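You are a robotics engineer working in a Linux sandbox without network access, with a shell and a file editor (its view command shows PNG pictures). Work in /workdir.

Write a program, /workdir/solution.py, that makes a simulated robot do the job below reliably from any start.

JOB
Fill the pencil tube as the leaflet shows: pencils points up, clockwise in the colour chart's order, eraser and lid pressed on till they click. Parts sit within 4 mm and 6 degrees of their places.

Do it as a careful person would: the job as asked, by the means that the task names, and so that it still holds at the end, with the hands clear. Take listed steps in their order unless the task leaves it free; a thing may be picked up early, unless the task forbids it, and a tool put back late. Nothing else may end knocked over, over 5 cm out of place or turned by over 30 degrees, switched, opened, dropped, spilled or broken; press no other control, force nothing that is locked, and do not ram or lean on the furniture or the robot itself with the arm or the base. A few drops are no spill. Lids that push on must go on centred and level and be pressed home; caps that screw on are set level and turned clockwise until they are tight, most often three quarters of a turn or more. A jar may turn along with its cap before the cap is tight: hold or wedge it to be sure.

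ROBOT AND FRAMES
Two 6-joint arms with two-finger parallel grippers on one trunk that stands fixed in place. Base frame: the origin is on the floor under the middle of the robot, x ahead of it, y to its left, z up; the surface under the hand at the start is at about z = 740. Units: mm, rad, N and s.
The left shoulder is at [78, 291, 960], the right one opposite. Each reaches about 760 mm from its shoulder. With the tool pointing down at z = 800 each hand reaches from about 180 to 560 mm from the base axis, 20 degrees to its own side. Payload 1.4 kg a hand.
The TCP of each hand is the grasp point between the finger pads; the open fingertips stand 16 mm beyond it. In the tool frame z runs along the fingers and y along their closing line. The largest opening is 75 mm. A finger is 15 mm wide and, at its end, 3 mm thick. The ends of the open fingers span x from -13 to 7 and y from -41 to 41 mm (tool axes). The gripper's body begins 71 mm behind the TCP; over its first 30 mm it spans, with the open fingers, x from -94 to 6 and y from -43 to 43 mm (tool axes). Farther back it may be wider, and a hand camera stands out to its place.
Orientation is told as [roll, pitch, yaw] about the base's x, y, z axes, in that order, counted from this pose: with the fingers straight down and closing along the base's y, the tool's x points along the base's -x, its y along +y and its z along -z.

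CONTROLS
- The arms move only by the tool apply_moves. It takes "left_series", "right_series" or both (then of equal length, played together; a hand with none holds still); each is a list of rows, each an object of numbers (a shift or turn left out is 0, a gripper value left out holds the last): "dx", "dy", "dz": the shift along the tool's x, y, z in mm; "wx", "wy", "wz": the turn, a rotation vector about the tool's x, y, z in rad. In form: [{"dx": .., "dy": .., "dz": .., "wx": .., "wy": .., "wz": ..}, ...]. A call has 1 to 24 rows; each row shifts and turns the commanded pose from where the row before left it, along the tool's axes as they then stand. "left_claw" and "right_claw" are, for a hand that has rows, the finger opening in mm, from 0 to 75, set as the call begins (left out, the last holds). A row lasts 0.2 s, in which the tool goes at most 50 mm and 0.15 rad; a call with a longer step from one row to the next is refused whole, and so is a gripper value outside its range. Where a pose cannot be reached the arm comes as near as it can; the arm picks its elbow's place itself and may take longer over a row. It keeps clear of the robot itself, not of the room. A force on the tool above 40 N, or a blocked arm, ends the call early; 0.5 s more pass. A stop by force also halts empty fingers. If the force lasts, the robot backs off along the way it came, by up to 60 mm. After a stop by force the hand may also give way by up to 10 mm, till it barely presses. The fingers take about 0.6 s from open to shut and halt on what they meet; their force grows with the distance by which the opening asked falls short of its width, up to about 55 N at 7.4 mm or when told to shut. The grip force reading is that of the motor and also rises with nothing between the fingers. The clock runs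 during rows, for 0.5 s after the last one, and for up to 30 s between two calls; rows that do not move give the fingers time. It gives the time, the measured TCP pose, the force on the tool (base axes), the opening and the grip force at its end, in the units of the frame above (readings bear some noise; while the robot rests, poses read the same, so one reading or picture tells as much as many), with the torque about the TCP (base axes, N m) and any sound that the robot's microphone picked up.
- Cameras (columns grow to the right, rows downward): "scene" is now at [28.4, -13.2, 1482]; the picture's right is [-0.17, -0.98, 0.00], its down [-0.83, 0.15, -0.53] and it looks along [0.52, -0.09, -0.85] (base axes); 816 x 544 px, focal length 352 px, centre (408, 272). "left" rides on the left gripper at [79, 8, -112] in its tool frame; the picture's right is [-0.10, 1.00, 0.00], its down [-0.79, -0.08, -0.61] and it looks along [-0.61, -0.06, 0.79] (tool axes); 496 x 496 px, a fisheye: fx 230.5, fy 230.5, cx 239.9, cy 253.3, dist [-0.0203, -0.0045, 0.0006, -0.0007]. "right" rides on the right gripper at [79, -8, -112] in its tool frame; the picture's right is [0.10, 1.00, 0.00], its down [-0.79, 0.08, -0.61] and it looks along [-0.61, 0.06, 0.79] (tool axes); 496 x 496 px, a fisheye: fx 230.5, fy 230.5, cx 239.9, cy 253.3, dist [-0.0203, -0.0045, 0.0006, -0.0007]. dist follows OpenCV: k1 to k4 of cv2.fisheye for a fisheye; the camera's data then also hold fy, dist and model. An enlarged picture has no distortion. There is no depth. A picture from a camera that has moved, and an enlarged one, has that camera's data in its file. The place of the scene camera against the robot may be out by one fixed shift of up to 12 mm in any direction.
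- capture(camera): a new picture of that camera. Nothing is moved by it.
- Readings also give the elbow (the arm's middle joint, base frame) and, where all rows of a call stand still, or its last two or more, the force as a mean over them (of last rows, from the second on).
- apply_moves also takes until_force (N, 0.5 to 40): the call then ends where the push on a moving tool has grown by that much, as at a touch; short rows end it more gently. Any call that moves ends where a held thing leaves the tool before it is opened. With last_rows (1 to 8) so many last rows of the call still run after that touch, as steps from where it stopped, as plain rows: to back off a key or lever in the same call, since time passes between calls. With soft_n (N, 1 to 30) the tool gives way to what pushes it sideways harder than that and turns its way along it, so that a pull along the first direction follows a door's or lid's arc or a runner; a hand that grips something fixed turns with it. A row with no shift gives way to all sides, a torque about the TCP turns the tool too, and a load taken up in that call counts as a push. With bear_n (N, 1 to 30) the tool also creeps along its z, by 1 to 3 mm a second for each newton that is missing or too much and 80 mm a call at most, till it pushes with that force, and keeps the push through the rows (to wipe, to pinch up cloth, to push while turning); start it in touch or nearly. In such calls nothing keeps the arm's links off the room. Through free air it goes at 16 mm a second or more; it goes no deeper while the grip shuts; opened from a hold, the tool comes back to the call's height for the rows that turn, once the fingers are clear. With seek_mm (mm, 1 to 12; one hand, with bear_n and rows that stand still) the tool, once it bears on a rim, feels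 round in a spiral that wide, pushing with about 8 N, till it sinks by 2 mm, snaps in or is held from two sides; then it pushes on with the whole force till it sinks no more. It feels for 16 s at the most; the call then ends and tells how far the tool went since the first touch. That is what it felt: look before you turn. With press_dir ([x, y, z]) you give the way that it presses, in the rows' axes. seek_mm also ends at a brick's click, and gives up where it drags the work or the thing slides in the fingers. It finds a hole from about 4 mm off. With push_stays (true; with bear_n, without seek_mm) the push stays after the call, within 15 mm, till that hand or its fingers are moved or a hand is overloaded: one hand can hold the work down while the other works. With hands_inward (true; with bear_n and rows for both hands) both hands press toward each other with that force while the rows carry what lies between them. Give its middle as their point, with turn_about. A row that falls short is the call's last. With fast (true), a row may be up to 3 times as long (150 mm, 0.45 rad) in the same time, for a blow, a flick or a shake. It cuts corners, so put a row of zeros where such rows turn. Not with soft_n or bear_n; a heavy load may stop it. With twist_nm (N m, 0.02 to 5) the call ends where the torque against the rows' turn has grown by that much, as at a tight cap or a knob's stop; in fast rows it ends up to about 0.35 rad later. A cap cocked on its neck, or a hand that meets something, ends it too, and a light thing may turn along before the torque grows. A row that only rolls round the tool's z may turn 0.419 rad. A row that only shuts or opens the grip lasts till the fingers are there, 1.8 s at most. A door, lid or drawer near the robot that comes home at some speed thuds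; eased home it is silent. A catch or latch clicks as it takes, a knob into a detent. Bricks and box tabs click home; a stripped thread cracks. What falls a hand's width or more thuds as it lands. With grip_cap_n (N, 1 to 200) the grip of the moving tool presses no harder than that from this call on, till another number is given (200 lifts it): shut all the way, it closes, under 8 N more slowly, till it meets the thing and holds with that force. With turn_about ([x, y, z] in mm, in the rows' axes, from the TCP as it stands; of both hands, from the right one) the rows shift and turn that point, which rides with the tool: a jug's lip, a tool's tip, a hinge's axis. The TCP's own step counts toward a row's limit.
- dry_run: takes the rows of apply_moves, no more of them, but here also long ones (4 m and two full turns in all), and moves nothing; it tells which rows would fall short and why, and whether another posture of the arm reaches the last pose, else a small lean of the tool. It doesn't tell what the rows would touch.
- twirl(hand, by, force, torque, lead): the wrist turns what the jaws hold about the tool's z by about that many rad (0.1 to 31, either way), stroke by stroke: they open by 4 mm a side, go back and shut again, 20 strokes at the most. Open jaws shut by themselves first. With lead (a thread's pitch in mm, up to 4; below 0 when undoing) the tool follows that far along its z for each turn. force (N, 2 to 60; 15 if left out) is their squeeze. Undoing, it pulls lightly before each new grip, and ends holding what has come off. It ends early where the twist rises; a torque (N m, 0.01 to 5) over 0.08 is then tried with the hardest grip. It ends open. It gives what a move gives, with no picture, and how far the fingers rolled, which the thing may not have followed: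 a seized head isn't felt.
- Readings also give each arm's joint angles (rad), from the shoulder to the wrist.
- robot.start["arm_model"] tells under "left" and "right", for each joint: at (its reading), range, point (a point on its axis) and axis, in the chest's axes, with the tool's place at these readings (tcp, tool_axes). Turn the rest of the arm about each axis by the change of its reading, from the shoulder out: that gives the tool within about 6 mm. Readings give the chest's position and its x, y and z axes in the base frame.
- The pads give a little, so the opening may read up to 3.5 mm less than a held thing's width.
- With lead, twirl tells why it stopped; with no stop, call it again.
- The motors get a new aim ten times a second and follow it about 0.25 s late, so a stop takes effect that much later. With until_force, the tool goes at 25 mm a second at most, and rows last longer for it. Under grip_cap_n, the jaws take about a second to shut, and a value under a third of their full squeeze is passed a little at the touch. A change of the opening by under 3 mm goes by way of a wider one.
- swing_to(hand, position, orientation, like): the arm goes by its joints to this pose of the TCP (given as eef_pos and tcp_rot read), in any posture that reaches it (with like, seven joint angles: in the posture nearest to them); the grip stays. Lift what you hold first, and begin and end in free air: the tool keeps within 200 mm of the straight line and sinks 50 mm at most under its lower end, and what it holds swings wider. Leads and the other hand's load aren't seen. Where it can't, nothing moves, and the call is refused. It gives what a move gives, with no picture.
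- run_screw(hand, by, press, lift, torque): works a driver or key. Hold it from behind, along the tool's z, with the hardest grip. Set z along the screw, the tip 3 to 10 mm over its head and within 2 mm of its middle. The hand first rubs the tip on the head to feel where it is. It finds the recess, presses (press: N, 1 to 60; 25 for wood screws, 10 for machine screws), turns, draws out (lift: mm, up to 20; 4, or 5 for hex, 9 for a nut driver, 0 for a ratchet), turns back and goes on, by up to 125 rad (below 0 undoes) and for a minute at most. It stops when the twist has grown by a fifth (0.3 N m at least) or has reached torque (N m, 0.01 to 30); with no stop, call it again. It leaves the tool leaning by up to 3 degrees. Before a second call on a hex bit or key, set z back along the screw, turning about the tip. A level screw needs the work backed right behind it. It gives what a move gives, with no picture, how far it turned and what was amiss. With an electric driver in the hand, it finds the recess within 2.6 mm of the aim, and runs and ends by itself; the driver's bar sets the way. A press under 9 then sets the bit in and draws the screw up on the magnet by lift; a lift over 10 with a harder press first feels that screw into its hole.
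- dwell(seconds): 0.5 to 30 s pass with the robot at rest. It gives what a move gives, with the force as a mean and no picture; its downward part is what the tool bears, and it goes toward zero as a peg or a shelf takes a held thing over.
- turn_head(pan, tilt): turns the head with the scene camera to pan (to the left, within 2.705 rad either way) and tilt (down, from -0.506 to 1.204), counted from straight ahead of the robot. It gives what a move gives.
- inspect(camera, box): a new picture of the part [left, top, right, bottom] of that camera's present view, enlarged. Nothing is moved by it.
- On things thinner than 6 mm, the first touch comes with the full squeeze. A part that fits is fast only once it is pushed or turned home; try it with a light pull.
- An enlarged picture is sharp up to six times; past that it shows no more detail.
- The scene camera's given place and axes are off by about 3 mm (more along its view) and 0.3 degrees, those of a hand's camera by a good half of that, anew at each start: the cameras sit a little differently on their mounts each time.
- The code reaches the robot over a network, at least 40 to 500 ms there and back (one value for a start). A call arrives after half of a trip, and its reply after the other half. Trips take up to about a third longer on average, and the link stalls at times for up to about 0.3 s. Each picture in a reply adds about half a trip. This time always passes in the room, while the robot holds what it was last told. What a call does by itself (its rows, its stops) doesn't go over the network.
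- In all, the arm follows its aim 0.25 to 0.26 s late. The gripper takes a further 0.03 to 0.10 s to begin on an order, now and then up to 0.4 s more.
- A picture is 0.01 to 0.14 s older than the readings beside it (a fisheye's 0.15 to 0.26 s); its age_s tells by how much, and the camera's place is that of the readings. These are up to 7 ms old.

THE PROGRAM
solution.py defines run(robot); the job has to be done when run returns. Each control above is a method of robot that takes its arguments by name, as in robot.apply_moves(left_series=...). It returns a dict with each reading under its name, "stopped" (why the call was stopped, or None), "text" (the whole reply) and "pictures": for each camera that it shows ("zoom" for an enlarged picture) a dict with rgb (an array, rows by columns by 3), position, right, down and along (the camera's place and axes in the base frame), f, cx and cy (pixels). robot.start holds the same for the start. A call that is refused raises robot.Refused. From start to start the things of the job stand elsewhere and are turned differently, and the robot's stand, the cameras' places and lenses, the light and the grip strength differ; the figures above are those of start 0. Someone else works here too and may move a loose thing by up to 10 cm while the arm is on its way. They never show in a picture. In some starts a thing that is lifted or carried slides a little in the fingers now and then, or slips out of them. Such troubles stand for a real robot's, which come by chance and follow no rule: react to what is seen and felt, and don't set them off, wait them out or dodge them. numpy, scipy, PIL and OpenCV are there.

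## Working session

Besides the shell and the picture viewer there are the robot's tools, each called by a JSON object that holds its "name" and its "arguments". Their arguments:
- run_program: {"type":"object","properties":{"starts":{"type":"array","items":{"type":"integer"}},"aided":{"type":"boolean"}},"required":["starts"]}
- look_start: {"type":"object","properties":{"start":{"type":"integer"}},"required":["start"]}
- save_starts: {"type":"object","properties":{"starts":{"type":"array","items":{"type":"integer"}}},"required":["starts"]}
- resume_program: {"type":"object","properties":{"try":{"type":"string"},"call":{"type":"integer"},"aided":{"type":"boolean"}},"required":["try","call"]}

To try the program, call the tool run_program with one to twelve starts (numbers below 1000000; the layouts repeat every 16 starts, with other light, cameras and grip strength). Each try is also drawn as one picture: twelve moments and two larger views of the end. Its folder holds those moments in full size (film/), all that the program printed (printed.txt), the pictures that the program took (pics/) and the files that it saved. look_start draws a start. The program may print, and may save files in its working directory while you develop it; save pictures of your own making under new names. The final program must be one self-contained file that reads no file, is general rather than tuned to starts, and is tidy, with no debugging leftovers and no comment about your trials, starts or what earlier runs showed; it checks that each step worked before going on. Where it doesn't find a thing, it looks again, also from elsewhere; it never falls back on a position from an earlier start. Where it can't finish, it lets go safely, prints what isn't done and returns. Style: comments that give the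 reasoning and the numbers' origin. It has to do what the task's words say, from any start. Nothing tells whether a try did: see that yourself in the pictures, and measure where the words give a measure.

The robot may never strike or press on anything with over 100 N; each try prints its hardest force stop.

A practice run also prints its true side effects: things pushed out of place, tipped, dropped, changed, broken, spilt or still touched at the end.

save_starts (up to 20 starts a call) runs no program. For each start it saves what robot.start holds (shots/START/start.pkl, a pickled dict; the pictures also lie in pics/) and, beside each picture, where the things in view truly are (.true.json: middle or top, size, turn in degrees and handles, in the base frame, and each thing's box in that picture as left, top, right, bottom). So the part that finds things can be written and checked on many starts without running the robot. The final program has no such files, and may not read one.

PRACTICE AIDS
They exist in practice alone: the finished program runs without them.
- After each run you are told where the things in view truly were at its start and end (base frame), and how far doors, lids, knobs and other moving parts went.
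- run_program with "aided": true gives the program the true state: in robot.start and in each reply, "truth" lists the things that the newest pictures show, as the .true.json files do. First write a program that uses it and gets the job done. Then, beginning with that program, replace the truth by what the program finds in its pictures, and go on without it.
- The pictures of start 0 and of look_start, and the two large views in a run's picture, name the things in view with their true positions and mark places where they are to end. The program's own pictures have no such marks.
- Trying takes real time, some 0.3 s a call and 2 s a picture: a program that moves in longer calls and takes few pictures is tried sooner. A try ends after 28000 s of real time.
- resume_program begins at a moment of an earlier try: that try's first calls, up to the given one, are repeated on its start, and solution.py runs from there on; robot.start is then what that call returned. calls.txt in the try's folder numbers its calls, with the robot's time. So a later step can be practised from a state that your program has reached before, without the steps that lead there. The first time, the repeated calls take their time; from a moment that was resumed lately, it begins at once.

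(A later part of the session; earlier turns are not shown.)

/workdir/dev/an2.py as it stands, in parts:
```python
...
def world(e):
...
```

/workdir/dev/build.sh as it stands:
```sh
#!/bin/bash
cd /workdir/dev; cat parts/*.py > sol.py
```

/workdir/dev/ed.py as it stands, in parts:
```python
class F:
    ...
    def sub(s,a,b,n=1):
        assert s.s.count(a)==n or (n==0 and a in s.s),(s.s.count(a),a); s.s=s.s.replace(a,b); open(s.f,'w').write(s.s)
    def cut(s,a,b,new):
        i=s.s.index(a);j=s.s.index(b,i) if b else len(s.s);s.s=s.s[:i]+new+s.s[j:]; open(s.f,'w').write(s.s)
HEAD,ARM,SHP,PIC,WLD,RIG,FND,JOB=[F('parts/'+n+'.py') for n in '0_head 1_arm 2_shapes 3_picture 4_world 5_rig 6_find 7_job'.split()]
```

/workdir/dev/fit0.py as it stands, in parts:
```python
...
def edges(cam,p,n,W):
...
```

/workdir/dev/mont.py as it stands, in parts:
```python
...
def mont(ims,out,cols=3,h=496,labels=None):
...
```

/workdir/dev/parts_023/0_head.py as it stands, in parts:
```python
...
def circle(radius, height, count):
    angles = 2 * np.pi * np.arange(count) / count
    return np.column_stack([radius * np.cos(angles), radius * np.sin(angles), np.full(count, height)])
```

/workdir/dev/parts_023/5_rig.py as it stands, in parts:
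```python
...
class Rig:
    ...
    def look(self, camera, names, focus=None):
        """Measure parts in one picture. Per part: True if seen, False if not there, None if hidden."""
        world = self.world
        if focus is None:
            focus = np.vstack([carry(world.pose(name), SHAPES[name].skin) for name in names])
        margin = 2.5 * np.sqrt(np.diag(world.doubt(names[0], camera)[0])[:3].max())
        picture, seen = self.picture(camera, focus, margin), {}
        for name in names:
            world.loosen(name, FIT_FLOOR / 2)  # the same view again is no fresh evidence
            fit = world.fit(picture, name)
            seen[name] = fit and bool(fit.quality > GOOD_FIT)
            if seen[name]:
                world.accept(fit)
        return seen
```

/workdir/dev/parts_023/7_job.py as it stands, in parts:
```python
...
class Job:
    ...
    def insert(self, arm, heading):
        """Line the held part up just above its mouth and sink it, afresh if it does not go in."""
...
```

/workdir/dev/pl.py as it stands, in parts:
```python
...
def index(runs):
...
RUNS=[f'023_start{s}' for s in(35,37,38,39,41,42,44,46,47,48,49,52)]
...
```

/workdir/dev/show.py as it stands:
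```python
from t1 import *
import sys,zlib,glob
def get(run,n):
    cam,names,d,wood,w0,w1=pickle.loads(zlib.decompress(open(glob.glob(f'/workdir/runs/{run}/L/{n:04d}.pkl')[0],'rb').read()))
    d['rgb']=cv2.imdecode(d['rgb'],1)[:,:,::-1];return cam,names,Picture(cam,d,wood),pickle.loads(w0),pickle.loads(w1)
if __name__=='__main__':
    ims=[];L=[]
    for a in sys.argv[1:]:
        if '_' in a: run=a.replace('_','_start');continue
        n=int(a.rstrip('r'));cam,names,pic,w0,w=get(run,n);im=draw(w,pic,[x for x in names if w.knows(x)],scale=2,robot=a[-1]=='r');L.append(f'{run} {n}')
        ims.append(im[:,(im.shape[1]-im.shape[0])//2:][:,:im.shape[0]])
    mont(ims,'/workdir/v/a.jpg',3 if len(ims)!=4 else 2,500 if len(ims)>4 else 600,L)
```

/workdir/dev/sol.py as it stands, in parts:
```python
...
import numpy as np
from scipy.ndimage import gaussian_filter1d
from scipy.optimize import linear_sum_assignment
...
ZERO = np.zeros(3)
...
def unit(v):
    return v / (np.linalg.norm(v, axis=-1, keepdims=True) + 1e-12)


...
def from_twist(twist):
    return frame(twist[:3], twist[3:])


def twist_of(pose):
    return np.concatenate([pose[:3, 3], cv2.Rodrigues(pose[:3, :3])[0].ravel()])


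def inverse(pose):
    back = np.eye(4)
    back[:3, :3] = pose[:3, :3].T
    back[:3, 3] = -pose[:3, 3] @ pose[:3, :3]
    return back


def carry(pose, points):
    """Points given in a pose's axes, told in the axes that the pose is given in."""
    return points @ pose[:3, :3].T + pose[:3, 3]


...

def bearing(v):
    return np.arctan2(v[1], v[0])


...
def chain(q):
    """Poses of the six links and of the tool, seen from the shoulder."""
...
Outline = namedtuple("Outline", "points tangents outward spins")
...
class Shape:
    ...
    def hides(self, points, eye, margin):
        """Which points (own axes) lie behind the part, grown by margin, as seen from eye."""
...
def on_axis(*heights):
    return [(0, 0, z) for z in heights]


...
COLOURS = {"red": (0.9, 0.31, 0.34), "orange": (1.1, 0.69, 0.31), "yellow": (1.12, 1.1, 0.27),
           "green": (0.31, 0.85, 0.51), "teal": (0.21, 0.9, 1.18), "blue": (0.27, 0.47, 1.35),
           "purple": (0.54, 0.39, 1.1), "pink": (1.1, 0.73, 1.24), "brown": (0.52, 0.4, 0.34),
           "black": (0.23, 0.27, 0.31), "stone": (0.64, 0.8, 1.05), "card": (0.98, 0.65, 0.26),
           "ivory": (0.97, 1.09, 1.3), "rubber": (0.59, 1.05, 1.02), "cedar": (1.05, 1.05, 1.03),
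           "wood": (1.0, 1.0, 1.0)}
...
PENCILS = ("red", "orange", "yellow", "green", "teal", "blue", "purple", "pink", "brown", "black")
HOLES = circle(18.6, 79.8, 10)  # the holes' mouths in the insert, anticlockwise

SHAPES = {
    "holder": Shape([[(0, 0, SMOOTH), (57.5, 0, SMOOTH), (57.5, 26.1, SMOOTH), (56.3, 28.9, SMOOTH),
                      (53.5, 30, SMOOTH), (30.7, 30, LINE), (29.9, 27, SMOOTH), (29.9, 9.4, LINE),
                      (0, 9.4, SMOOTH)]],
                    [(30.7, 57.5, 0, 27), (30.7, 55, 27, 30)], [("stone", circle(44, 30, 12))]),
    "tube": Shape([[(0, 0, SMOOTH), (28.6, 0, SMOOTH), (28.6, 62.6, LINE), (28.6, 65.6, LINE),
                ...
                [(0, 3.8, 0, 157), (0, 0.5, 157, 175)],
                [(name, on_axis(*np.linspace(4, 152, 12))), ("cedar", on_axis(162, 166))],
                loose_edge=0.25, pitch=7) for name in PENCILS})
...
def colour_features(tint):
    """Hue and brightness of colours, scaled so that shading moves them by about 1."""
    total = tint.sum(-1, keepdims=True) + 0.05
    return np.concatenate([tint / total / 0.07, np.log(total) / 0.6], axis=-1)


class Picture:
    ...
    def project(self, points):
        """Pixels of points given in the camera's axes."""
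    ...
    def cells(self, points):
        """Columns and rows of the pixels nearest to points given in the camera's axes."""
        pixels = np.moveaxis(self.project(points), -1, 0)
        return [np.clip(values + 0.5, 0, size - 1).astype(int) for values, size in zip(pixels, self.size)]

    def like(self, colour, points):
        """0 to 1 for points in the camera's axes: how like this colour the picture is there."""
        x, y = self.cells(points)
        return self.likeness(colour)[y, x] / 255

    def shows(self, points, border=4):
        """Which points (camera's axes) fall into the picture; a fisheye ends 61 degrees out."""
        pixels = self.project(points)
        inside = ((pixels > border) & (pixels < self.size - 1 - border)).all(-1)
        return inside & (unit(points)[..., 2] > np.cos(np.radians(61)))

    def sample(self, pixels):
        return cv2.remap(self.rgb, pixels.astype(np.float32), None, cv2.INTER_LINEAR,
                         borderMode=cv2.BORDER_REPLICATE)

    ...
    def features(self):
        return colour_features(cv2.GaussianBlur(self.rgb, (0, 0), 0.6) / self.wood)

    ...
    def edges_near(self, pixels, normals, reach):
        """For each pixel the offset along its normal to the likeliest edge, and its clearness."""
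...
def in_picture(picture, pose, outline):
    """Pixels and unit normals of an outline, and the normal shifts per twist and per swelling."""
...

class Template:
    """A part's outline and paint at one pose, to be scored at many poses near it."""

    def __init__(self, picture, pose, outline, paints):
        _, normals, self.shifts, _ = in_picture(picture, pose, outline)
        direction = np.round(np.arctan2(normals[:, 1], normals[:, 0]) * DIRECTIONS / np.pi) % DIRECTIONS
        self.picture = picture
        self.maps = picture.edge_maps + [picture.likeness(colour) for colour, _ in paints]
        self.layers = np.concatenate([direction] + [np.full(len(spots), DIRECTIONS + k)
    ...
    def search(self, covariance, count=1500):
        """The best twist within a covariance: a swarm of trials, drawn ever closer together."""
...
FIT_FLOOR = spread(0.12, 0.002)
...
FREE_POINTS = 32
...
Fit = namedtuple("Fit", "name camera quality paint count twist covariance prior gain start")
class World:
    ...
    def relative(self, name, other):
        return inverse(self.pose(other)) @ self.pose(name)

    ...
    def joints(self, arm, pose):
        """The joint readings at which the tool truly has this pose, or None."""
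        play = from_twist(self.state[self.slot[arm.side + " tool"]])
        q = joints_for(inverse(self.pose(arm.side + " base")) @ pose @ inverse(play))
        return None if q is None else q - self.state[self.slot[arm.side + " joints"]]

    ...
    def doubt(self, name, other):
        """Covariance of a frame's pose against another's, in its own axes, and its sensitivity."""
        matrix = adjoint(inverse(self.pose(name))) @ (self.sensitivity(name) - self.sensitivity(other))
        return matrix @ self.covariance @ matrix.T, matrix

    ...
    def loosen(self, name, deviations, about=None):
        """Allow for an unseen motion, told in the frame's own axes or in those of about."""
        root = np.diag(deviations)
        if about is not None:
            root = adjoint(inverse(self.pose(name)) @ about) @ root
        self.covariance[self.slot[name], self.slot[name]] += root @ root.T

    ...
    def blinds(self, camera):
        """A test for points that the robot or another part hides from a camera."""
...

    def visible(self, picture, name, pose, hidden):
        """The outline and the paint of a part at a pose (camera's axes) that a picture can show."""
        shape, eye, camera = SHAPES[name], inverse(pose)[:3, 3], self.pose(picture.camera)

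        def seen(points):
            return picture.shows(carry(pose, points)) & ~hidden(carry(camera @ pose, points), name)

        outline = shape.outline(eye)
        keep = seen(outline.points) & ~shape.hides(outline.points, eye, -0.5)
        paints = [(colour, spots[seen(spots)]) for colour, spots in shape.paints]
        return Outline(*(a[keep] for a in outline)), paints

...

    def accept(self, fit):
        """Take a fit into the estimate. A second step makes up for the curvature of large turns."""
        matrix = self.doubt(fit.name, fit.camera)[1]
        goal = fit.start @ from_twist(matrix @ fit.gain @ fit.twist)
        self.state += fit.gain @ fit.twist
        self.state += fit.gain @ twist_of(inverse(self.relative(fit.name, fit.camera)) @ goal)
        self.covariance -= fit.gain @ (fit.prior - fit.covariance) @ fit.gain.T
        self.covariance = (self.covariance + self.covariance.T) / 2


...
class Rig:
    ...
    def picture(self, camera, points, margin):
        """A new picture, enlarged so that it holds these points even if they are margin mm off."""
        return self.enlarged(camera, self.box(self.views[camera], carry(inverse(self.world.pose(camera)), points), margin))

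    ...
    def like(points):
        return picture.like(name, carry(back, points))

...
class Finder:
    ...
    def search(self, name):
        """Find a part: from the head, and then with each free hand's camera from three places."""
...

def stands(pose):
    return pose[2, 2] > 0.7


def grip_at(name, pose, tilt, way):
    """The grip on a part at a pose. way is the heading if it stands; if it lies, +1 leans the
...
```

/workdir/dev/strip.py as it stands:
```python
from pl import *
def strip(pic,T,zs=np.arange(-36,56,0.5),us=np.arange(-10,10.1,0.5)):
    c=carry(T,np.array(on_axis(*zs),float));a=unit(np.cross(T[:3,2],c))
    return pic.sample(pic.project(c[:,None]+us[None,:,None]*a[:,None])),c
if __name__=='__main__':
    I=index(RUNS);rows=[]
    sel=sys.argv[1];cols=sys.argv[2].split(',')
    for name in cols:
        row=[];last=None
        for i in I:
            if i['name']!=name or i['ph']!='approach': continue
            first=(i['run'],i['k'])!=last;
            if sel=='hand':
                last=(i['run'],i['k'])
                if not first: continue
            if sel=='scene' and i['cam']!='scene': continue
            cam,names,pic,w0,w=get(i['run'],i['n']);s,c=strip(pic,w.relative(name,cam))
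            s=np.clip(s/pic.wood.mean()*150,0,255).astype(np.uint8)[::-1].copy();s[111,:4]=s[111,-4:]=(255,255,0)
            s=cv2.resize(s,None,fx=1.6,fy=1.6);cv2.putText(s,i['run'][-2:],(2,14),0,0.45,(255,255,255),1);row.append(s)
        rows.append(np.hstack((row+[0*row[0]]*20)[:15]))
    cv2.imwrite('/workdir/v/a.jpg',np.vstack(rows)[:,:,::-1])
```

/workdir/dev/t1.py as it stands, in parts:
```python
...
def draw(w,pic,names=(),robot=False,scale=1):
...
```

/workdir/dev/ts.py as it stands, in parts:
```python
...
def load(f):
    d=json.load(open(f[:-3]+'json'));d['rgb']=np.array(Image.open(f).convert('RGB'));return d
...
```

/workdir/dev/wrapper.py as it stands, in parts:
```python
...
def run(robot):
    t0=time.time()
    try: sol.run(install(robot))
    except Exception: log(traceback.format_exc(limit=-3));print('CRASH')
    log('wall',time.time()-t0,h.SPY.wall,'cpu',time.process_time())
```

```bash
cd /workdir/dev; cat > /tmp/d.py <<'EOF'
import sys;sys.path.insert(0,'/workdir/dev')
from pl import *
import collections
I=index(RUNS);K={}
for i in I:
    if i['ph']=='release': K.setdefault((i['run'],i['k']),[]).append(i)
print(collections.Counter(tuple('hid' if i['hid'] else 'T' if i['q']>.5 else 'F' for i in v) for v in K.values()))
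for k,v in K.items():
    if v[-1]['hid'] or v[-1]['q']<=.6: print(k[0][-2:],v[-1]['n'],v[0]['name'],[(i['q'],i['hid']) for i in v],v[-1]['E'])
C=collections.Counter((i['ph'],i['cam']=='scene','hid' if i['hid'] else 'T' if i['q']>.5 else 'F') for i in I if i['ph'] in('approach','insert','sink'));print(sorted(C.items()))
for i in I:
    if i['ph'] in('approach','insert') and not i['hid'] and i['q']<=.5 and not (i['run'][-2:]=='37' and i['n']>360): print(i['run'][-2:],i['n'],i['cam'],i['ph'],i['name'],i['q'],i['E'],end=' | ')
EOF
python /tmp/d.py
```

```text
Counter({('T', 'T'): 100, ('hid', 'T'): 14, ('F', 'T'): 2, ('T', 'F'): 2, ('T', 'hid'): 1})
37 362 yellow [(0, True), (0.59, False)] [-11.   1.  12.]
44 852 pink [(0.76, False), (0.53, False)] [-11. -13.  12.]
49 846 brown [(0.57, False), (0.4, False)] [-18. -13.  -7.]
52 460 green [(0.81, False), (0, True)] [ 3.  0. 16.]
52 922 black [(0.52, False), (0.43, False)] [ 0. -9. 12.]
[(('approach', False, 'F'), 2), (('approach', False, 'T'), 237), (('approach', False, 'hid'), 30), (('approach', True, 'F'), 14), (('approach', True, 'T'), 128), (('insert', False, 'T'), 90), (('insert', False, 'hid'), 34), (('insert', True, 'F'), 2), (('insert', True, 'T'), 122), (('sink', False, 'T'), 109), (('sink', False, 'hid'), 72), (('sink', True, 'F'), 2), (('sink', True, 'T'), 22), (('sink', True, 'hid'), 1)]
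44 806 scene approach pink 0.38 [-6. -5.  2.] | 44 818 scene insert pink 0.38 [-6. -6.  3.] | 52 269 scene insert orange 0.48 [-3. -5. -6.] | 52 890 scene approach black 0.38 [-2. -6. -1.] | 
```

```bash
cd /workdir/dev; cat > /tmp/e.py <<'EOF'
import sys;sys.path.insert(0,'/workdir/dev')
from sol import *
import json,glob
np.set_printoptions(precision=2,suppress=True,linewidth=200)
for f in sorted(glob.glob('/workdir/runs/02[03]*/joints.jsonl')):
    L=[json.loads(l) for l in open(f)]
    k=0
    for a,b in zip(L,L[1:]):
        if b['push'] and b['push']>10 and (k:=k+1)<=2:
            t=twist_of(inverse(chain(b['q1'])[-1])@chain(b['a1'])[-1]);t0=twist_of(inverse(chain(b['q0'])[-1])@chain(b['a0'])[-1])
            print(f[14:25],b['n'],b['holds'],f"push {b['push']:.0f} rows {b['rows']} before {np.linalg.norm(t0[:3]):.0f} {np.linalg.norm(t0[3:]):.2f} after {np.linalg.norm(t[:3]):.0f} {np.linalg.norm(t[3:]):.2f}",np.array(b['a1'])-b['q1'],b['F'],'BLOCKED' if b['ok'] else '')
EOF
python /tmp/e.py
```

```text
020_start17 881 lid push 13 rows 1 before 47 0.14 after 92 0.28 [-0.    0.11  0.05  0.11  0.06  0.  ] [-5.1, -2.6, 14.6] BLOCKED
020_start29 922 lid push 13 rows 1 before 62 0.19 after 106 0.32 [-0.    0.08  0.06  0.17  0.06  0.01] [4.0, 0.2, 11.8] BLOCKED
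023_start35 942 lid push 13 rows 1 before 43 0.14 after 71 0.24 [0.   0.07 0.06 0.11 0.04 0.01] [1.0, -0.4, 14.0] 
023_start38 918 lid push 13 rows 1 before 52 0.16 after 72 0.23 [0.   0.08 0.05 0.11 0.01 0.01] [-1.0, 0.1, 12.7] 
023_start38 920 lid push 19 rows 2 before 72 0.23 after 115 0.38 [0.   0.11 0.08 0.19 0.03 0.01] [-0.8, -1.1, 20.0] 
023_start39 960 lid push 13 rows 1 before 48 0.15 after 82 0.26 [-0.    0.07  0.07  0.12  0.04 -0.01] [3.8, -0.3, 13.8] 
023_start39 998 lid push 13 rows 1 before 46 0.15 after 87 0.28 [-0.    0.07  0.06  0.15  0.03  0.  ] [1.7, -0.3, 13.8] 
023_start41 1230 lid push 13 rows 2 before 68 0.20 after 1 0.00 [ 0.  0. -0.  0.  0.  0.] [-0.4, -0.1, 0.8] BLOCKED
023_start41 1292 lid push 13 rows 1 before 54 0.16 after 100 0.30 [ 0.    0.07  0.06  0.16 -0.06  0.  ] [2.8, 1.0, 11.8] 
023_start42 1000 lid push 13 rows 3 before 39 0.13 after 96 0.29 [-0.    0.1   0.05  0.15  0.04 -0.03] [-4.7, -2.0, 15.2] 
023_start44 1046 lid push 13 rows 1 before 50 0.15 after 70 0.23 [-0.    0.07  0.06  0.09  0.05  0.01] [3.0, -0.4, 14.1] 
023_start46 926 lid push 13 rows 1 before 48 0.15 after 85 0.27 [0.   0.07 0.06 0.13 0.05 0.01] [2.1, 0.4, 12.9] 
023_start47 201 eraser push 13 rows 1 before 35 0.12 after 70 0.22 [-0.    0.08  0.06  0.06  0.04  0.03] [0.8, -0.5, 16.1] 
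023_start47 203 eraser push 19 rows 1 before 70 0.22 after 109 0.33 [-0.    0.14  0.07  0.1   0.06  0.02] [-5.9, -1.4, 24.9] 
023_start48 904 lid push 13 rows 1 before 45 0.13 after 67 0.22 [-0.    0.06  0.07  0.08  0.04  0.02] [2.8, -1.0, 14.6] 
023_start49 1024 lid push 13 rows 2 before 66 0.20 after 93 0.30 [-0.    0.07  0.06  0.16  0.04  0.01] [2.2, -1.9, 12.4] 
023_start49 1028 lid push 19 rows 3 before 93 0.30 after 1 0.00 [ 0. -0.  0. -0.  0.  0.] [-0.4, 0.3, 0.8] BLOCKED
023_start52 1025 lid push 13 rows 1 before 52 0.15 after 92 0.27 [-0.    0.07  0.07  0.12  0.06  0.  ] [1.5, 0.9, 12.8] 
023_start52 1029 lid push 19 rows 2 before 92 0.27 after 0 0.00 [-0.  0. -0.  0. -0.  0.] [-0.2, -0.7, 0.2] BLOCKED
```

```bash
cd /workdir/runs; python - <<'EOF'
import re,glob,collections
C=collections.defaultdict(list)
for f in sorted(glob.glob('02[0-3]*/log.txt')):
    ph=''
    for l in open(f):
        w=l.split()
        if len(w)>2 and w[1]=='==': ph=w[2]
        if len(w)>2 and w[1]=='PRINT' and ('lid' in w[2]): break
        if len(w)>4 and w[1]=='LOOK':
            n=w[4].split(':')[0]
            if n in('tube','insert','eraser','lid') and ph in('approach','insert','sink','release'):
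                C[n,ph,w[2]=='scene'].append(-1 if 'hid' in w[4] else float(w[4].split('q')[-1].split('/')[0]))
for k,v in sorted(C.items()): print(k,len(v),'hid',v.count(-1),'low',sorted(x for x in v if x>=0)[:6])
EOF
```

```text
('eraser', 'approach', False) 34 hid 0 low [0.9, 0.94, 0.94, 0.94, 0.95, 0.95]
('eraser', 'insert', False) 17 hid 0 low [0.95, 0.95, 0.99, 0.99, 0.99, 0.99]
('eraser', 'insert', True) 17 hid 16 low [0.28]
('eraser', 'release', False) 17 hid 0 low [0.92, 0.92, 0.93, 0.93, 0.95, 0.95]
('eraser', 'release', True) 17 hid 0 low [0.87, 0.88, 0.9, 0.9, 0.9, 0.91]
('eraser', 'sink', False) 26 hid 0 low [0.86, 0.86, 0.92, 0.93, 0.94, 0.94]
('eraser', 'sink', True) 8 hid 8 low []
('insert', 'approach', False) 34 hid 0 low [0.66, 0.71, 0.73, 0.77, 0.77, 0.78]
('insert', 'insert', False) 17 hid 0 low [0.85, 0.92, 0.93, 0.93, 0.95, 0.98]
('insert', 'insert', True) 17 hid 0 low [0.66, 0.7, 0.7, 0.71, 0.73, 0.76]
('insert', 'release', False) 17 hid 0 low [0.72, 0.73, 0.73, 0.73, 0.74, 0.74]
('insert', 'release', True) 17 hid 0 low [0.83, 0.84, 0.84, 0.85, 0.85, 0.85]
('insert', 'sink', False) 73 hid 1 low [0.5, 0.56, 0.57, 0.58, 0.59, 0.62]
('insert', 'sink', True) 1 hid 0 low [0.77]
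('lid', 'approach', False) 42 hid 0 low [0.76, 0.77, 0.79, 0.81, 0.83, 0.85]
('lid', 'approach', True) 16 hid 0 low [0.84, 0.86, 0.9, 0.91, 0.91, 0.92]
('lid', 'insert', False) 14 hid 0 low [0.92, 0.92, 0.93, 0.95, 0.95, 0.96]
('lid', 'insert', True) 14 hid 0 low [0.61, 0.79, 0.79, 0.8, 0.82, 0.82]
('lid', 'release', False) 11 hid 0 low [0.72, 0.75, 0.79, 0.82, 0.84, 0.85]
('lid', 'release', True) 11 hid 0 low [0.64, 0.74, 0.75, 0.75, 0.75, 0.77]
('lid', 'sink', False) 76 hid 0 low [0.52, 0.53, 0.56, 0.64, 0.71, 0.72]
('lid', 'sink', True) 10 hid 0 low [0.67, 0.75, 0.77, 0.77, 0.8, 0.81]
('tube', 'approach', False) 44 hid 0 low [0.66, 0.83, 0.84, 0.84, 0.85, 0.88]
('tube', 'approach', True) 1 hid 0 low [0.75]
('tube', 'insert', False) 22 hid 0 low [0.88, 0.89, 0.89, 0.9, 0.92, 0.92]
('tube', 'insert', True) 22 hid 0 low [0.46, 0.6, 0.73, 0.76, 0.95, 0.95]
('tube', 'release', False) 21 hid 0 low [0.73, 0.74, 0.75, 0.76, 0.78, 0.78]
('tube', 'release', True) 21 hid 0 low [0.8, 0.83, 0.83, 0.84, 0.84, 0.85]
('tube', 'sink', False) 18 hid 0 low [0.47, 0.9, 0.9, 0.94, 0.94, 0.95]
('tube', 'sink', True) 1 hid 0 low [0.5]
```

```bash
cd /workdir/dev; cat ed.py; cat > /tmp/p1.py <<'EOF'
from ed import *
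HEAD.sub('''def bearing(v):''','''def stands(pose):
    return pose[2, 2] > 0.7


def bearing(v):''')
JOB.sub('''def stands(pose):
    return pose[2, 2] > 0.7


''','')
SHP.sub("on_axis(*np.linspace(4, 152, 12))","on_axis(*np.linspace(4, 154, 26))")
SHP.sub('''HOLES = circle''','''STANDING = (0.8, 0.72, 0.63)  # an upright pencil gets less light, and more of it from the wood
HOLES = circle''')
PIC.sub('''    def shows(self, points, border=4):''','''    def share(self, pencil, points):
        """The share of points (camera's axes) whose colour is nearer to this pencil's than to any other's."""
        x, y = self.cells(points)
        chart = colour_features(np.array([COLOURS[name] for name in PENCILS]) * STANDING)
        nearest = np.linalg.norm(self.features[y, x][:, None] - chart, axis=-1).argmin(1)
        return np.mean(nearest == PENCILS.index(pencil))

    def shows(self, points, border=4):''')
PIC.sub('''class Template:''','''def pencil_foot(picture, pose, seen):
    """Where a pencil's own colour ends: pixels per twist and pixels missing. None if it is not plain.

    The flanks fit as well at any length, and the foot's outline is lost among other edges.
    """
    eye, heights = inverse(pose)[:3, 3], np.arange(-40, 60, 0.5)
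    aside = unit(np.cross(Z, eye))
    lines = np.outer(heights, Z) + np.outer((-2, 0, 2, -6.5, 6.5), aside)[:, None]  # three on it, two beside
    plain = binary_erosion(np.all([seen(line) for line in lines[:3]], axis=0), iterations=6)
    body = plain & (heights > 10)
    if body.sum() < 16:
        return None
    colours = colour_features(picture.sample(picture.project(carry(pose, lines))) / picture.wood)
    own = np.median(colours[:3, body], axis=1, keepdims=True)
    # Along a pencil the colour strays by 0.6 at most; what lies beyond it differs by 1.2 or more.
    votes = np.clip(2 - np.median(np.linalg.norm(colours[:3] - own, axis=-1), axis=0) / 0.45, -1, 1)
    alike = np.linalg.norm(colours[3:] - own[1], axis=-1).max(0) < 0.9  # a ground of the same colour
    sums = np.cumsum(votes * plain * ~(alike & (votes > 0)))
    if np.ptp(heights[sums < sums.min() + 5]) > 10:
        return None
    expected = 0.4 - 2.4 * abs(eye[2]) / np.hypot(*eye[:2])  # seen aslant, the rim reaches past the axis
    slope = in_picture(picture, pose, Outline(*np.array([[Z * expected], [aside], [ZERO], [ZERO]])))[2][0]
    return slope, slope[2] * (heights[sums.argmin()] - expected)


class Template:''')
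HEAD.sub("import gaussian_filter1d","import binary_erosion, gaussian_filter1d")
WLD.cut("    def visible(self, picture, name, pose, hidden):","    def accept(self, fit):",'''    def sight(self, picture, name, pose, hidden):
        """A test for the points of a part at a pose (camera's axes) that a picture can show."""
        placed = self.pose(picture.camera) @ pose
        return lambda points: picture.shows(carry(pose, points)) & ~hidden(carry(placed, points), name)

    def visible(self, picture, name, pose, hidden):
        """The outline and the paint of a part at a pose, as far as a picture can show them."""
        shape, eye, seen = SHAPES[name], inverse(pose)[:3, 3], self.sight(picture, name, pose, hidden)
        outline = shape.outline(eye)
        keep = seen(outline.points) & ~shape.hides(outline.points, eye, -0.5)
        paints = [(colour, spots[seen(spots)]) for colour, spots in shape.paints]
        return Outline(*(a[keep] for a in outline)), paints

    def fit(self, picture, name):
        """Fit a part's outline to a picture without changing the estimate; None if out of sight."""
        start = self.relative(name, picture.camera)
        prior, matrix = self.doubt(name, picture.camera)
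        prior += np.diag(FIT_FLOOR ** 2)
        hidden, upright_pencil = self.blinds(picture.camera), name in PENCILS and stands(self.pose(name))
        outline, paints = self.visible(picture, name, start, hidden)
        if len(outline.points) < 10:
            return None
        twist = Template(picture, start, outline, paints).search(prior)
        # The seventh unknown is a swelling of the whole outline, by blur or by a pencil's roll.
        unknown, stiffness = np.append(twist, 0), np.zeros((7, 7))
        stiffness[:6, :6] = np.linalg.inv(prior)
        for reach, foot_weight in ((3.0, 20), (2.0, 0.5)):  # at first the foot overrules all edges
            pose = start @ from_twist(unknown[:6])
            outline, paints = self.visible(picture, name, pose, hidden)
            if len(outline.points) < 10:
                return None
            pixels, normals, shifts, swelling = in_picture(picture, pose, outline)
            per_mm = np.linalg.norm(shifts[:, :3], axis=1).mean()
            loose = SHAPES[name].loose_edge
            stiffness[6, 6] = 1 / (loose ** 2 + (0.1 / per_mm) ** 2)
            swollen = pixels + normals * (swelling * unknown[6])[:, None]
            offsets, clearness = picture.edges_near(swollen, normals, reach + (0.1 + loose) * per_mm)
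            foot = upright_pencil and pencil_foot(picture, pose, self.sight(picture, name, pose, hidden))
            foot_slope, foot_offset = foot or (np.zeros(6), 0)
            slopes = np.vstack([np.column_stack([shifts, swelling]), [*foot_slope, 0]])
            wanted, tolerance = np.append(offsets, foot_offset) + slopes @ unknown, 0.6 + 0.08 * per_mm
            for widening in (3, 2, 1.4, 1, 1):
                misses = (wanted - slopes @ unknown)[:-1] / (tolerance * widening)
                weights = clearness / (1 + misses ** 2) ** 2
                weights = np.append(weights / (1 + weights.sum() / FREE_POINTS), foot_weight)
                normal = stiffness + slopes.T * weights @ slopes / tolerance ** 2
                unknown = np.linalg.solve(normal, slopes.T * weights @ wanted / tolerance ** 2)
        if upright_pencil and not foot and self.parent[name] == picture.camera + " tool":
            return None  # it can only slip in the plane that this camera sees edge on
        quality = np.mean(clearness * (abs(wanted - slopes @ unknown)[:-1] < 1.3 * tolerance))
        colour, spots = paints[0]
        paint = picture.like(colour, carry(pose, spots)).mean() if len(spots) else 0.25
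        if upright_pencil and len(spots):  # its neighbours have the same outline
            quality *= np.interp(picture.share(name, carry(pose, spots)), (0.05, 0.2), (0.4, 1))
        elif self.parent[name] is None:  # a loose thing may be mistaken for another
            quality *= np.interp(paint, (0, 0.25), (0.5, 1))
        if foot and unknown @ stiffness @ unknown > 5 ** 2:  # it ends where it cannot
            quality = 0
        gain = self.covariance @ matrix.T @ stiffness[:6, :6]
        return Fit(name, picture.camera, quality, paint, len(pixels), unknown[:6],
                   np.linalg.inv(normal)[:6, :6], prior, gain, start)

''')
EOF
PYTHONPATH=. python /tmp/p1.py; ./build.sh; grep -n "def accept" sol.py
cat > ef.py <<'EOF'
"""refit the recorded in-hand pencil looks with the present code"""
from pl import *
import sol
I=index(RUNS);out=[];last=None
o=sol.pencil_foot;FT=[]
def pf(*a):
    r=o(*a);FT.append(r);return r
sol.pencil_foot=pf
for i in I:
    if i['ph'] not in('approach','insert','release') or (i['run'][-2:]=='37' and i['n']>350): continue
    first=(i['run'],i['k'])!=last;last=(i['run'],i['k'])
    cam,names,pic,w0,w=get(i['run'],i['n']);name=i['name'];w0.loosen(name,FIT_FLOOR/2);FT.clear()
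    f=w0.fit(pic,name);d=np.zeros(3);c=0
    if f:
        c=f.twist@np.linalg.inv(f.prior)@f.twist;w0.accept(f)
        d=carry(w0.pose(name),Z*87.5)-carry(w.pose(name),Z*87.5)
    out.append({**i,'first':first,'nq':f and f.quality,'foot':[x is not None for x in FT],'chi':c,'nE':i['E']-d,'res':FT[-1][1]/FT[-1][0][2] if FT and FT[-1] else None,'tw':f and f.twist})
pickle.dump(out,open('/tmp/ef.pkl','wb'))
EOF
export OMP_NUM_THREADS=1; time python ef.py; cat > /tmp/f.py <<'EOF'
import pickle,numpy as np,collections
np.set_printoptions(precision=1,suppress=True,linewidth=200)
O=pickle.load(open('/tmp/ef.pkl','rb'))
for key in sorted({(o['ph'],o['cam']=='scene',o['first']) for o in O}):
    A=[o for o in O if (o['ph'],o['cam']=='scene',o['first'])==key]
    print(key,len(A),'None',sum(o['nq'] is None for o in A),'False',sum(o['nq'] is not None and o['nq']<=.5 for o in A),'foot',sum(bool(o['foot'] and o['foot'][-1]) for o in A),
      'res',np.percentile([o['res'] for o in A if o['res'] is not None] or [0],[5,50,95]),'chi',np.percentile([o['chi'] for o in A if o['nq']],[50,90,100]))
A=[o for o in O if o['first']]
print('old',np.percentile([np.linalg.norm(o['E']) for o in A],[50,75,90,100]),'new',np.percentile([np.linalg.norm(o['nE']) for o in A],[50,75,90,100]))
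for o in A:
    if np.linalg.norm(o['nE'])>4 or not o['nq']: print(o['run'][-2:],o['n'],o['name'],o['E'],o['nE'],o['nq'],o['foot'],o['chi'])
EOF
python /tmp/f.py
```

```text
class F:
    def __init__(s,f): s.f='/workdir/dev/'+f; s.s=open(s.f).read()
    def sub(s,a,b,n=1):
        assert s.s.count(a)==n or (n==0 and a in s.s),(s.s.count(a),a); s.s=s.s.replace(a,b); open(s.f,'w').write(s.s)
    def cut(s,a,b,new):
        i=s.s.index(a);j=s.s.index(b,i) if b else len(s.s);s.s=s.s[:i]+new+s.s[j:]; open(s.f,'w').write(s.s)
HEAD,ARM,SHP,PIC,WLD,RIG,FND,JOB=[F('parts/'+n+'.py') for n in '0_head 1_arm 2_shapes 3_picture 4_world 5_rig 6_find 7_job'.split()]
849:    def accept(self, fit):
('approach', False, False) 117 None 66 False 4 foot 51 res [-0.6  0.   1.6] chi [ 0.8  5.8 23.1]
('approach', False, True) 117 None 4 False 0 foot 113 res [-0.9  0.1  1.3] chi [0.2 0.8 1.9]
('approach', True, False) 121 None 0 False 5 foot 118 res [-0.6  0.1  0.7] chi [ 0.5  3.1 37.4]
('insert', False, False) 117 None 106 False 0 foot 11 res [-0.6  0.1  0.8] chi [0.2 0.6 1. ]
('insert', True, False) 117 None 0 False 7 foot 24 res [-0.8  0.   2.2] chi [ 0.5  3.6 22.9]
('release', False, False) 112 None 9 False 7 foot 0 res [0. 0. 0.] chi [0.3 2.1 7.9]
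('release', True, False) 112 None 1 False 14 foot 0 res [0. 0. 0.] chi [ 0.4  3.2 19.4]
old [ 2.2  3.   4.3 11.7] new [2.3 3.1 3.8 5.3]
38 192 red [-1. -1.  1.] [-1. -1.  1.] None [True, False] 0
38 405 green [ 0. -1.  0.] [ 0. -1.  0.] None [True, False] 0
38 828 black [-2. -3.  1.] [-3.2 -4.2  0.8] 0.8462314009666443 [False, True] 0.8143989337032487
42 203 red [-4.  1.  1.] [-2.3  3.4  1.3] 0.8752396702766418 [True, True] 0.10471263315503175
44 240 red [-1. -2.  4.] [-1.4 -2.4  4.2] 0.9251977801322937 [True, True] 1.0179350540599743
44 322 orange [-2. -2.  3.] [-2.3 -2.4  3.4] 0.8905459046363831 [True, True] 0.9875245646181733
46 569 blue [-1. -1.  0.] [-2.5 -2.6  3.8] 0.9656990766525269 [True, True] 1.1534439546009099
46 635 purple [-2.  0.  0.] [-3.2 -1.2  2.2] 0.9096129536628723 [True, True] 1.442083804994535
48 183 red [-3. -2.  1.] [-3. -2.  1.] None [True, False] 0
48 674 pink [-1. -3.  4.] [-0.9 -2.9  4.1] 0.8209963440895081 [True, True] 1.0218923702461573
48 819 black [-1. -1.  1.] [-1. -1.  1.] None [True, False] 0
real	3m41.448s
user	3m27.667s
sys	0m1.035s
```

```bash
cd /workdir/dev; cat >> /tmp/f.py <<'EOF'
for o in O:
    if o['nq'] is not None and o['nq']<=.5: print('F',o['run'][-2:],o['n'],o['ph'],o['cam'],o['name'],o['E'],f"old {o['q']} new {o['nq']:.2f} chi {o['chi']:.0f}",o['foot'])
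EOF
python /tmp/f.py | grep ^F
```

```text
F 35 468 release scene green [-2.  0.  0.] old 0.99 new 0.40 chi 0 [False, False]
F 35 551 release scene teal [-2.  1.  0.] old 0.9 new 0.38 chi 0 [False, False]
F 38 444 release scene green [0. 0. 1.] old 0.93 new 0.38 chi 1 [False, False]
F 38 516 release right teal [0. 1. 3.] old 0.88 new 0.37 chi 1 [False, False]
F 39 431 release right green [ 2. -4. -1.] old 0.57 new 0.26 chi 3 [False, False]
F 39 434 release scene green [ 3. -1. -4.] old 0.94 new 0.37 chi 7 [False, False]
F 39 544 release scene teal [1. 0. 0.] old 0.98 new 0.39 chi 1 [False, False]
F 39 867 approach scene black [-8.  5.  1.] old 0.56 new 0.00 chi 31 [False, True]
F 39 878 insert scene black [-9. -4.  1.] old 0.6 new 0.24 chi 3 [False, False]
F 39 905 release scene black [-82. -40. -41.] old 0.97 new 0.37 chi 5 [False, False]
F 41 381 release scene orange [-1.  0.  0.] old 0.92 new 0.35 chi 0 [False, False]
F 41 497 release scene yellow [-1.  0. -1.] old 0.87 new 0.35 chi 0 [False, False]
F 42 221 insert scene red [-2. -3. -4.] old 0.71 new 0.27 chi 9 [False, False]
F 42 412 release right yellow [ 0. -1.  1.] old 0 new 0.22 chi 2 [False, False]
F 44 578 approach right teal [2. 0. 3.] old 0.73 new 0.00 chi 428 [True, True]
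F 44 806 approach scene pink [-6. -5.  2.] old 0.38 new 0.00 chi 29 [True, True]
F 44 818 insert scene pink [-6. -6.  3.] old 0.38 new 0.26 chi 17 [True, False]
F 44 852 release scene pink [-11. -13.  12.] old 0.53 new 0.21 chi 19 [False, False]
F 46 540 release scene teal [ 0. -1.  0.] old 0.78 new 0.34 chi 1 [False, False]
F 47 729 approach right pink [ 0. -1. -2.] old 0.84 new 0.00 chi 68 [True, True]
F 48 372 release right yellow [-1.  0.  1.] old 0.87 new 0.34 chi 1 [False, False]
F 48 446 release right green [ 0. -1.  0.] old 0 new 0.32 chi 0 [False, False]
F 48 489 approach right teal [2. 1. 0.] old 0.95 new 0.00 chi 1011 [True, True]
F 48 516 release scene teal [0. 0. 0.] old 0.94 new 0.36 chi 0 [False, False]
F 48 753 approach right brown [-2. -2.  0.] old 0.65 new 0.00 chi 27 [False, True]
F 49 461 release right green [1. 0. 0.] old 0.46 new 0.49 chi 1 [False, False]
F 49 464 release scene green [1. 1. 0.] old 0.92 new 0.37 chi 1 [False, False]
F 49 797 approach scene brown [-6.  4.  1.] old 0.79 new 0.00 chi 34 [True, True]
F 49 810 insert scene brown [-6. -5. -1.] old 0.71 new 0.24 chi 7 [True, False]
F 49 846 release scene brown [-18. -13.  -7.] old 0.4 new 0.35 chi 10 [False, False]
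F 52 269 insert scene orange [-3. -5. -6.] old 0.48 new 0.48 chi 8 [False, False]
F 52 286 approach scene orange [ -3.   1. -12.] old 0.86 new 0.00 chi 51 [True, True]
F 52 457 release right green [ 4.  0. 16.] old 0.81 new 0.31 chi 8 [False, False]
F 52 544 release scene teal [1. 0. 0.] old 0.88 new 0.35 chi 1 [False, False]
F 52 711 insert scene purple [2. 1. 0.] old 1.0 new 0.00 chi 0 [True, False]
F 52 890 approach scene black [-2. -6. -1.] old 0.38 new 0.40 chi 21 [True, False]
F 52 902 insert scene black [-3. -9.  2.] old 0.69 new 0.00 chi 25 [True, True]
```

```bash
cd /workdir/dev; cat > show4.py <<'EOF'
"""one pencil: outline cyan, visible paint spots magenta"""
from show import *
ims=[];L=[]
for a in sys.argv[1:]:
    if '_' in a: run=a.replace('_','_start');continue
    n=int(a);cam,names,pic,w0,w=get(run,n);name=[x for x in names if x in PENCILS][0]
    im=draw(w,pic,[name],scale=3);L.append(f'{run[-2:]} {n} {name}');T=w.relative(name,cam)
    for p in pic.project(carry(T,w.visible(pic,name,T,w.blinds(cam))[1][0][1])): cv2.circle(im,tuple(((p+.5)*3).astype(int)),2,(255,0,255),-1)
    T=w.relative('tube',cam);c=pic.project(carry(T,Z*135))*3;r=int(3*pic.focal*55/np.linalg.norm(carry(T,Z*135)))
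    ims.append(cv2.getRectSubPix(im,(2*r,2*r),tuple(map(float,c))))
mont(ims,'/workdir/v/a.jpg',3 if len(ims)!=4 else 2,500 if len(ims)>4 else 600,L)
EOF
python show4.py 023_35 468 551 023_41 381 497 023_46 540 023_48 372
```

```text
(no output)
```

View /workdir/v/a.jpg

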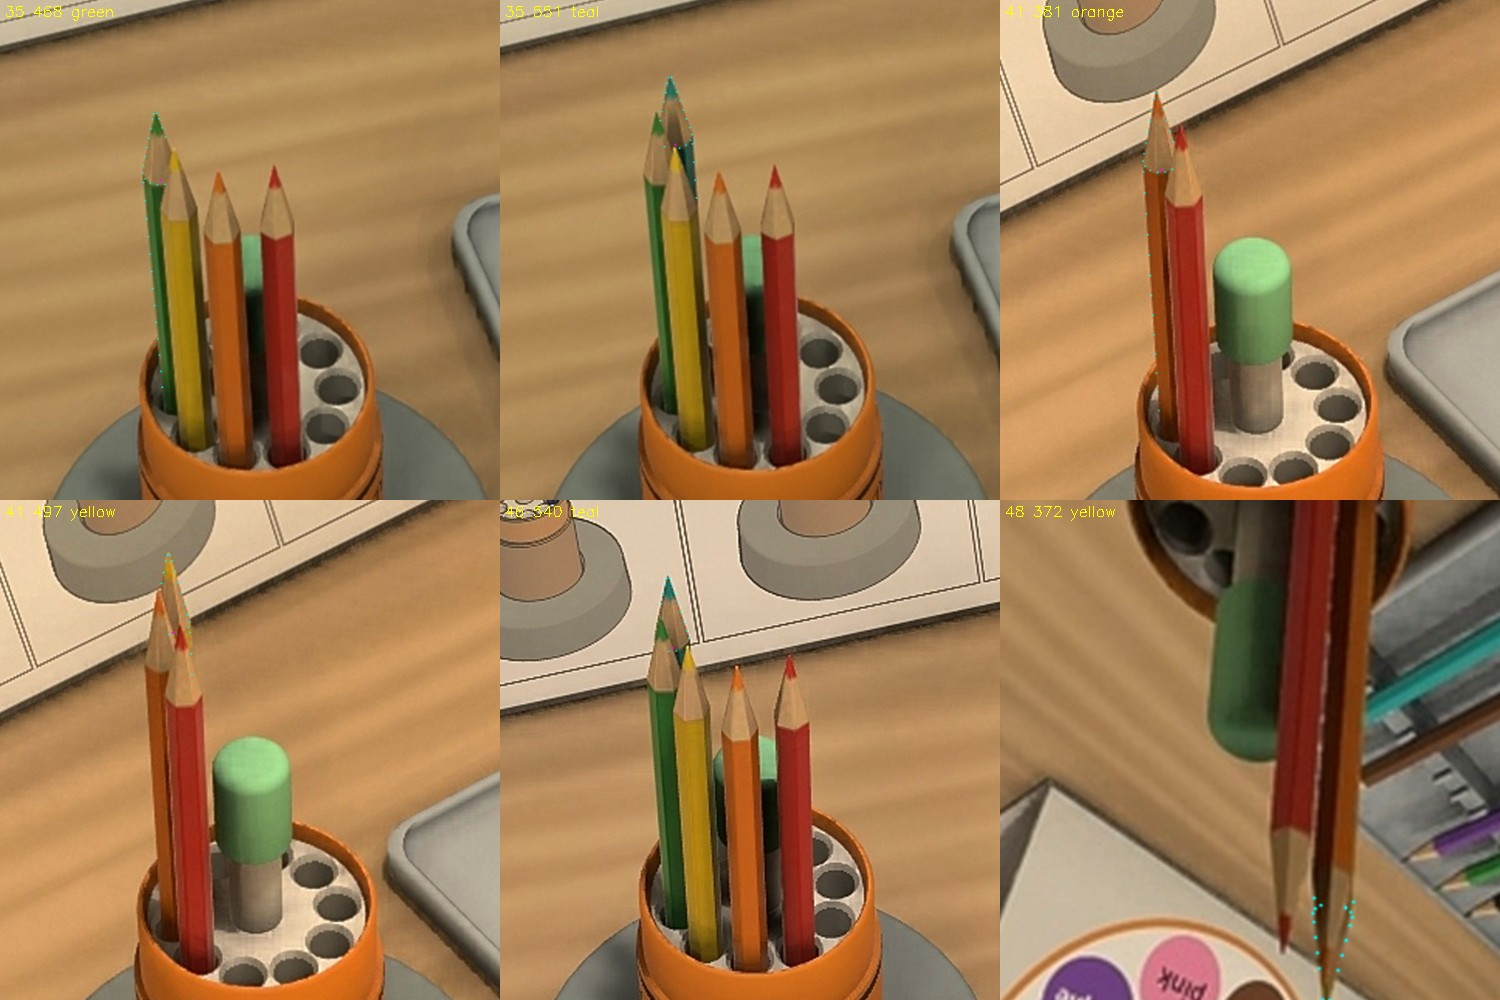

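```bash
cd /workdir/dev; cat > /tmp/p2.py <<'EOF'
from ed import *
SHP.sub("np.linspace(4, 154, 26)","np.linspace(4, 148, 25)")
WLD.sub("if upright_pencil and len(spots):","if upright_pencil and len(spots) > 2:")
PIC.sub('''    plain = binary_erosion(np.all([seen(line) for line in lines[:3]], axis=0), iterations=6)
''','''    # What comes within 7 mm of the axis, as the insert under the foot does, hides none of the pencil.
    plain = np.all([seen(line + 7 * unit(eye)) for line in lines[:3]], axis=0)
    plain = binary_erosion(plain, iterations=6)
''')
PIC.sub("sums.min() + 5]) > 10","sums.min() + 5]) > 12")
RIG.sub('''        for name in names:
            world.loosen(name, FIT_FLOOR / 2)''','''        for name in reversed(names):  # the first one last, when what hides it has been placed
            world.loosen(name, FIT_FLOOR / 2)''')
e=F('ef.py')
e.sub("name=i['name'];w0.loosen","name=i['name']\n    for b in names[:0:-1]:\n        w0.loosen(b,FIT_FLOOR/2);g=w0.fit(pic,b)\n        if g and g.quality>.5: w0.accept(g)\n    w0.loosen")
e.sub("I=index(RUNS);","I=index(RUNS[int(sys.argv[1])::2]);")
e.sub("'/tmp/ef.pkl'","f'/tmp/ef{sys.argv[1]}.pkl'")
EOF
PYTHONPATH=. python /tmp/p2.py; ./build.sh; sed -i "s#O=pickle.load(open('/tmp/ef.pkl','rb'))#O=sum((pickle.load(open(f'/tmp/ef{k}.pkl','rb')) for k in(0,1)),[])#" /tmp/f.py; export OMP_NUM_THREADS=1; python ef.py 0 & python ef.py 1; wait; python /tmp/f.py
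```

```text
('approach', False, False) 117 None 62 False 4 foot 55 res [-0.5  0.1  1. ] chi [ 0.7  6.2 23. ]
('approach', False, True) 117 None 3 False 0 foot 114 res [-0.9  0.1  1.5] chi [0.2 0.8 3.5]
('approach', True, False) 121 None 0 False 6 foot 119 res [-0.5  0.1  0.7] chi [ 0.6  3.1 21.4]
('insert', False, False) 117 None 66 False 0 foot 51 res [-0.5  0.1  1.7] chi [ 0.2  2.6 13. ]
('insert', True, False) 117 None 0 False 8 foot 54 res [-0.6  0.   5.7] chi [ 0.5  4.2 39.9]
('release', False, False) 112 None 13 False 2 foot 0 res [0. 0. 0.] chi [0.4 1.5 4.8]
('release', True, False) 112 None 1 False 2 foot 0 res [0. 0. 0.] chi [ 0.5  3.3 13. ]
old [ 2.2  3.   4.3 11.7] new [2.4 3.1 3.7 9.4]
38 405 green [ 0. -1.  0.] [ 0. -1.  0.] None [True, False] 0
38 828 black [-2. -3.  1.] [-3.2 -4.2  0.8] 0.8462314009666443 [False, True] 0.8143989337032487
44 240 red [-1. -2.  4.] [-1.4 -2.4  4.2] 0.9252188801765442 [True, True] 1.0206680738052454
44 322 orange [-2. -2.  3.] [-3.  -3.7  8.1] 0.8720908164978027 [True, True] 3.467955616780393
42 203 red [-4.  1.  1.] [-2.3  3.5  1.3] 0.911820650100708 [True, True] 0.10684213528829077
46 569 blue [-1. -1.  0.] [-2.5 -2.6  3.8] 0.9656990766525269 [True, True] 1.1534439546009099
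48 183 red [-3. -2.  1.] [-3. -2.  1.] None [True, False] 0
48 674 pink [-1. -3.  4.] [-0.9 -2.9  4.1] 0.8209963440895081 [True, True] 1.0218923702461573
48 819 black [-1. -1.  1.] [-1. -1.  1.] None [True, False] 0
F 38 516 release right teal [0. 1. 3.] old 0.88 new 0.35 chi 0 [False, False]
F 41 669 release left teal [ 0.  0. -1.] old 0 new 0.44 chi 0 [False, False]
F 44 806 approach scene pink [-6. -5.  2.] old 0.38 new 0.00 chi 28 [True, True]
F 44 818 insert scene pink [-6. -6.  3.] old 0.38 new 0.12 chi 29 [True, False]
F 44 852 release scene pink [-11. -13.  12.] old 0.53 new 0.50 chi 0 [False, False]
F 44 893 approach right brown [ 0. -2.  2.] old 0.62 new 0.00 chi 38 [True, True]
F 47 729 approach right pink [ 0. -1. -2.] old 0.84 new 0.00 chi 67 [True, True]
F 49 797 approach scene brown [-6.  4.  1.] old 0.79 new 0.00 chi 34 [True, True]
F 49 810 insert scene brown [-6. -5. -1.] old 0.71 new 0.00 chi 754 [True, True]
F 49 846 release scene brown [-18. -13.  -7.] old 0.4 new 0.40 chi 13 [False, False]
F 39 261 approach right orange [-5. -3.  1.] old 0.79 new 0.00 chi 67 [True, True]
F 39 807 insert scene brown [ 1. -1.  0.] old 0.97 new 0.00 chi 147 [True, True]
F 39 867 approach scene black [-8.  5.  1.] old 0.56 new 0.50 chi 18 [True, True]
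F 39 878 insert scene black [-9. -4.  1.] old 0.6 new 0.23 chi 7 [False, True]
F 42 213 approach right red [-3. -3.  0.] old 0.84 new 0.00 chi 31 [True, True]
F 42 221 insert scene red [-2. -3. -4.] old 0.71 new 0.35 chi 6 [True, False]
F 52 255 approach scene orange [-6. -1. -6.] old 0.59 new 0.00 chi 25 [True, True]
F 52 286 approach scene orange [ -3.   1. -12.] old 0.86 new 0.00 chi 52 [True, True]
F 52 711 insert scene purple [2. 1. 0.] old 1.0 new 0.00 chi 0 [True, False]
F 52 842 insert scene brown [ 2.  1. -1.] old 0.91 new 0.00 chi 240 [True, True]
F 52 890 approach scene black [-2. -6. -1.] old 0.38 new 0.42 chi 21 [True, False]
F 52 902 insert scene black [-3. -9.  2.] old 0.69 new 0.05 chi 40 [True, False]
```

```bash
cd /workdir/dev; export OMP_NUM_THREADS=1; cat > es3.py <<'EOF'
"""strips at the search pose with the scan's verdict"""
from strip import *
import sol
o=sol.pencil_foot;FT=[]
def pf(pic,pose,seen):
    r=o(pic,pose,seen);FT.append((pose,seen,r));return r
sol.pencil_foot=pf
row=[]
for a in sys.argv[1:]:
    if '_' in a: run=a.replace('_','_start');continue
    cam,names,pic,w0,w=get(run,int(a));name=names[0]
    for b in names[:0:-1]:
        w0.loosen(b,FIT_FLOOR/2);g=w0.fit(pic,b)
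        if g and g.quality>.5: w0.accept(g)
    FT.clear();w0.fit(pic,name)
    for pose,seen,r in FT:
        zs=np.arange(-30,60,.5);s,c=strip(pic,pose,zs,np.arange(-12,12.1,.5));s=np.clip(s/pic.wood.mean()*190,0,255).astype(np.uint8)
        eye=inverse(pose)[:3,3];v=np.all([seen(np.outer(zs,Z)+u*unit(np.cross(Z,eye))+7*unit(eye)) for u in(-2,0,2)],0)
        s[:,-2:][~v]=(255,0,0);s[60,:4]=(255,255,0)
        if r is not None:
            k=int((r[1]/r[0][2]+0.4-2.4*abs(eye[2])/np.hypot(*eye[:2])+30)*2)
            if 0<=k<180: s[k,-10:]=(0,255,255)
        s=cv2.resize(s[::-1].copy(),None,fx=2,fy=2)
        for k,t in enumerate((run[-2:]+cam[0],a,name[:4])): cv2.putText(s,t,(1,12+12*k),0,0.4,(255,255,255),1)
        row.append(s)
row+=[0*row[0]]*(-len(row)%12)
cv2.imwrite('/workdir/v/a.jpg',np.vstack([np.hstack(row[k:k+12]) for k in range(0,len(row),12)])[:,:,::-1])
EOF
python es3.py 023_39 807 023_52 711 842 023_49 810 023_44 322 893 023_47 729 023_38 405 023_48 183 819
```

```text
(no output)
```

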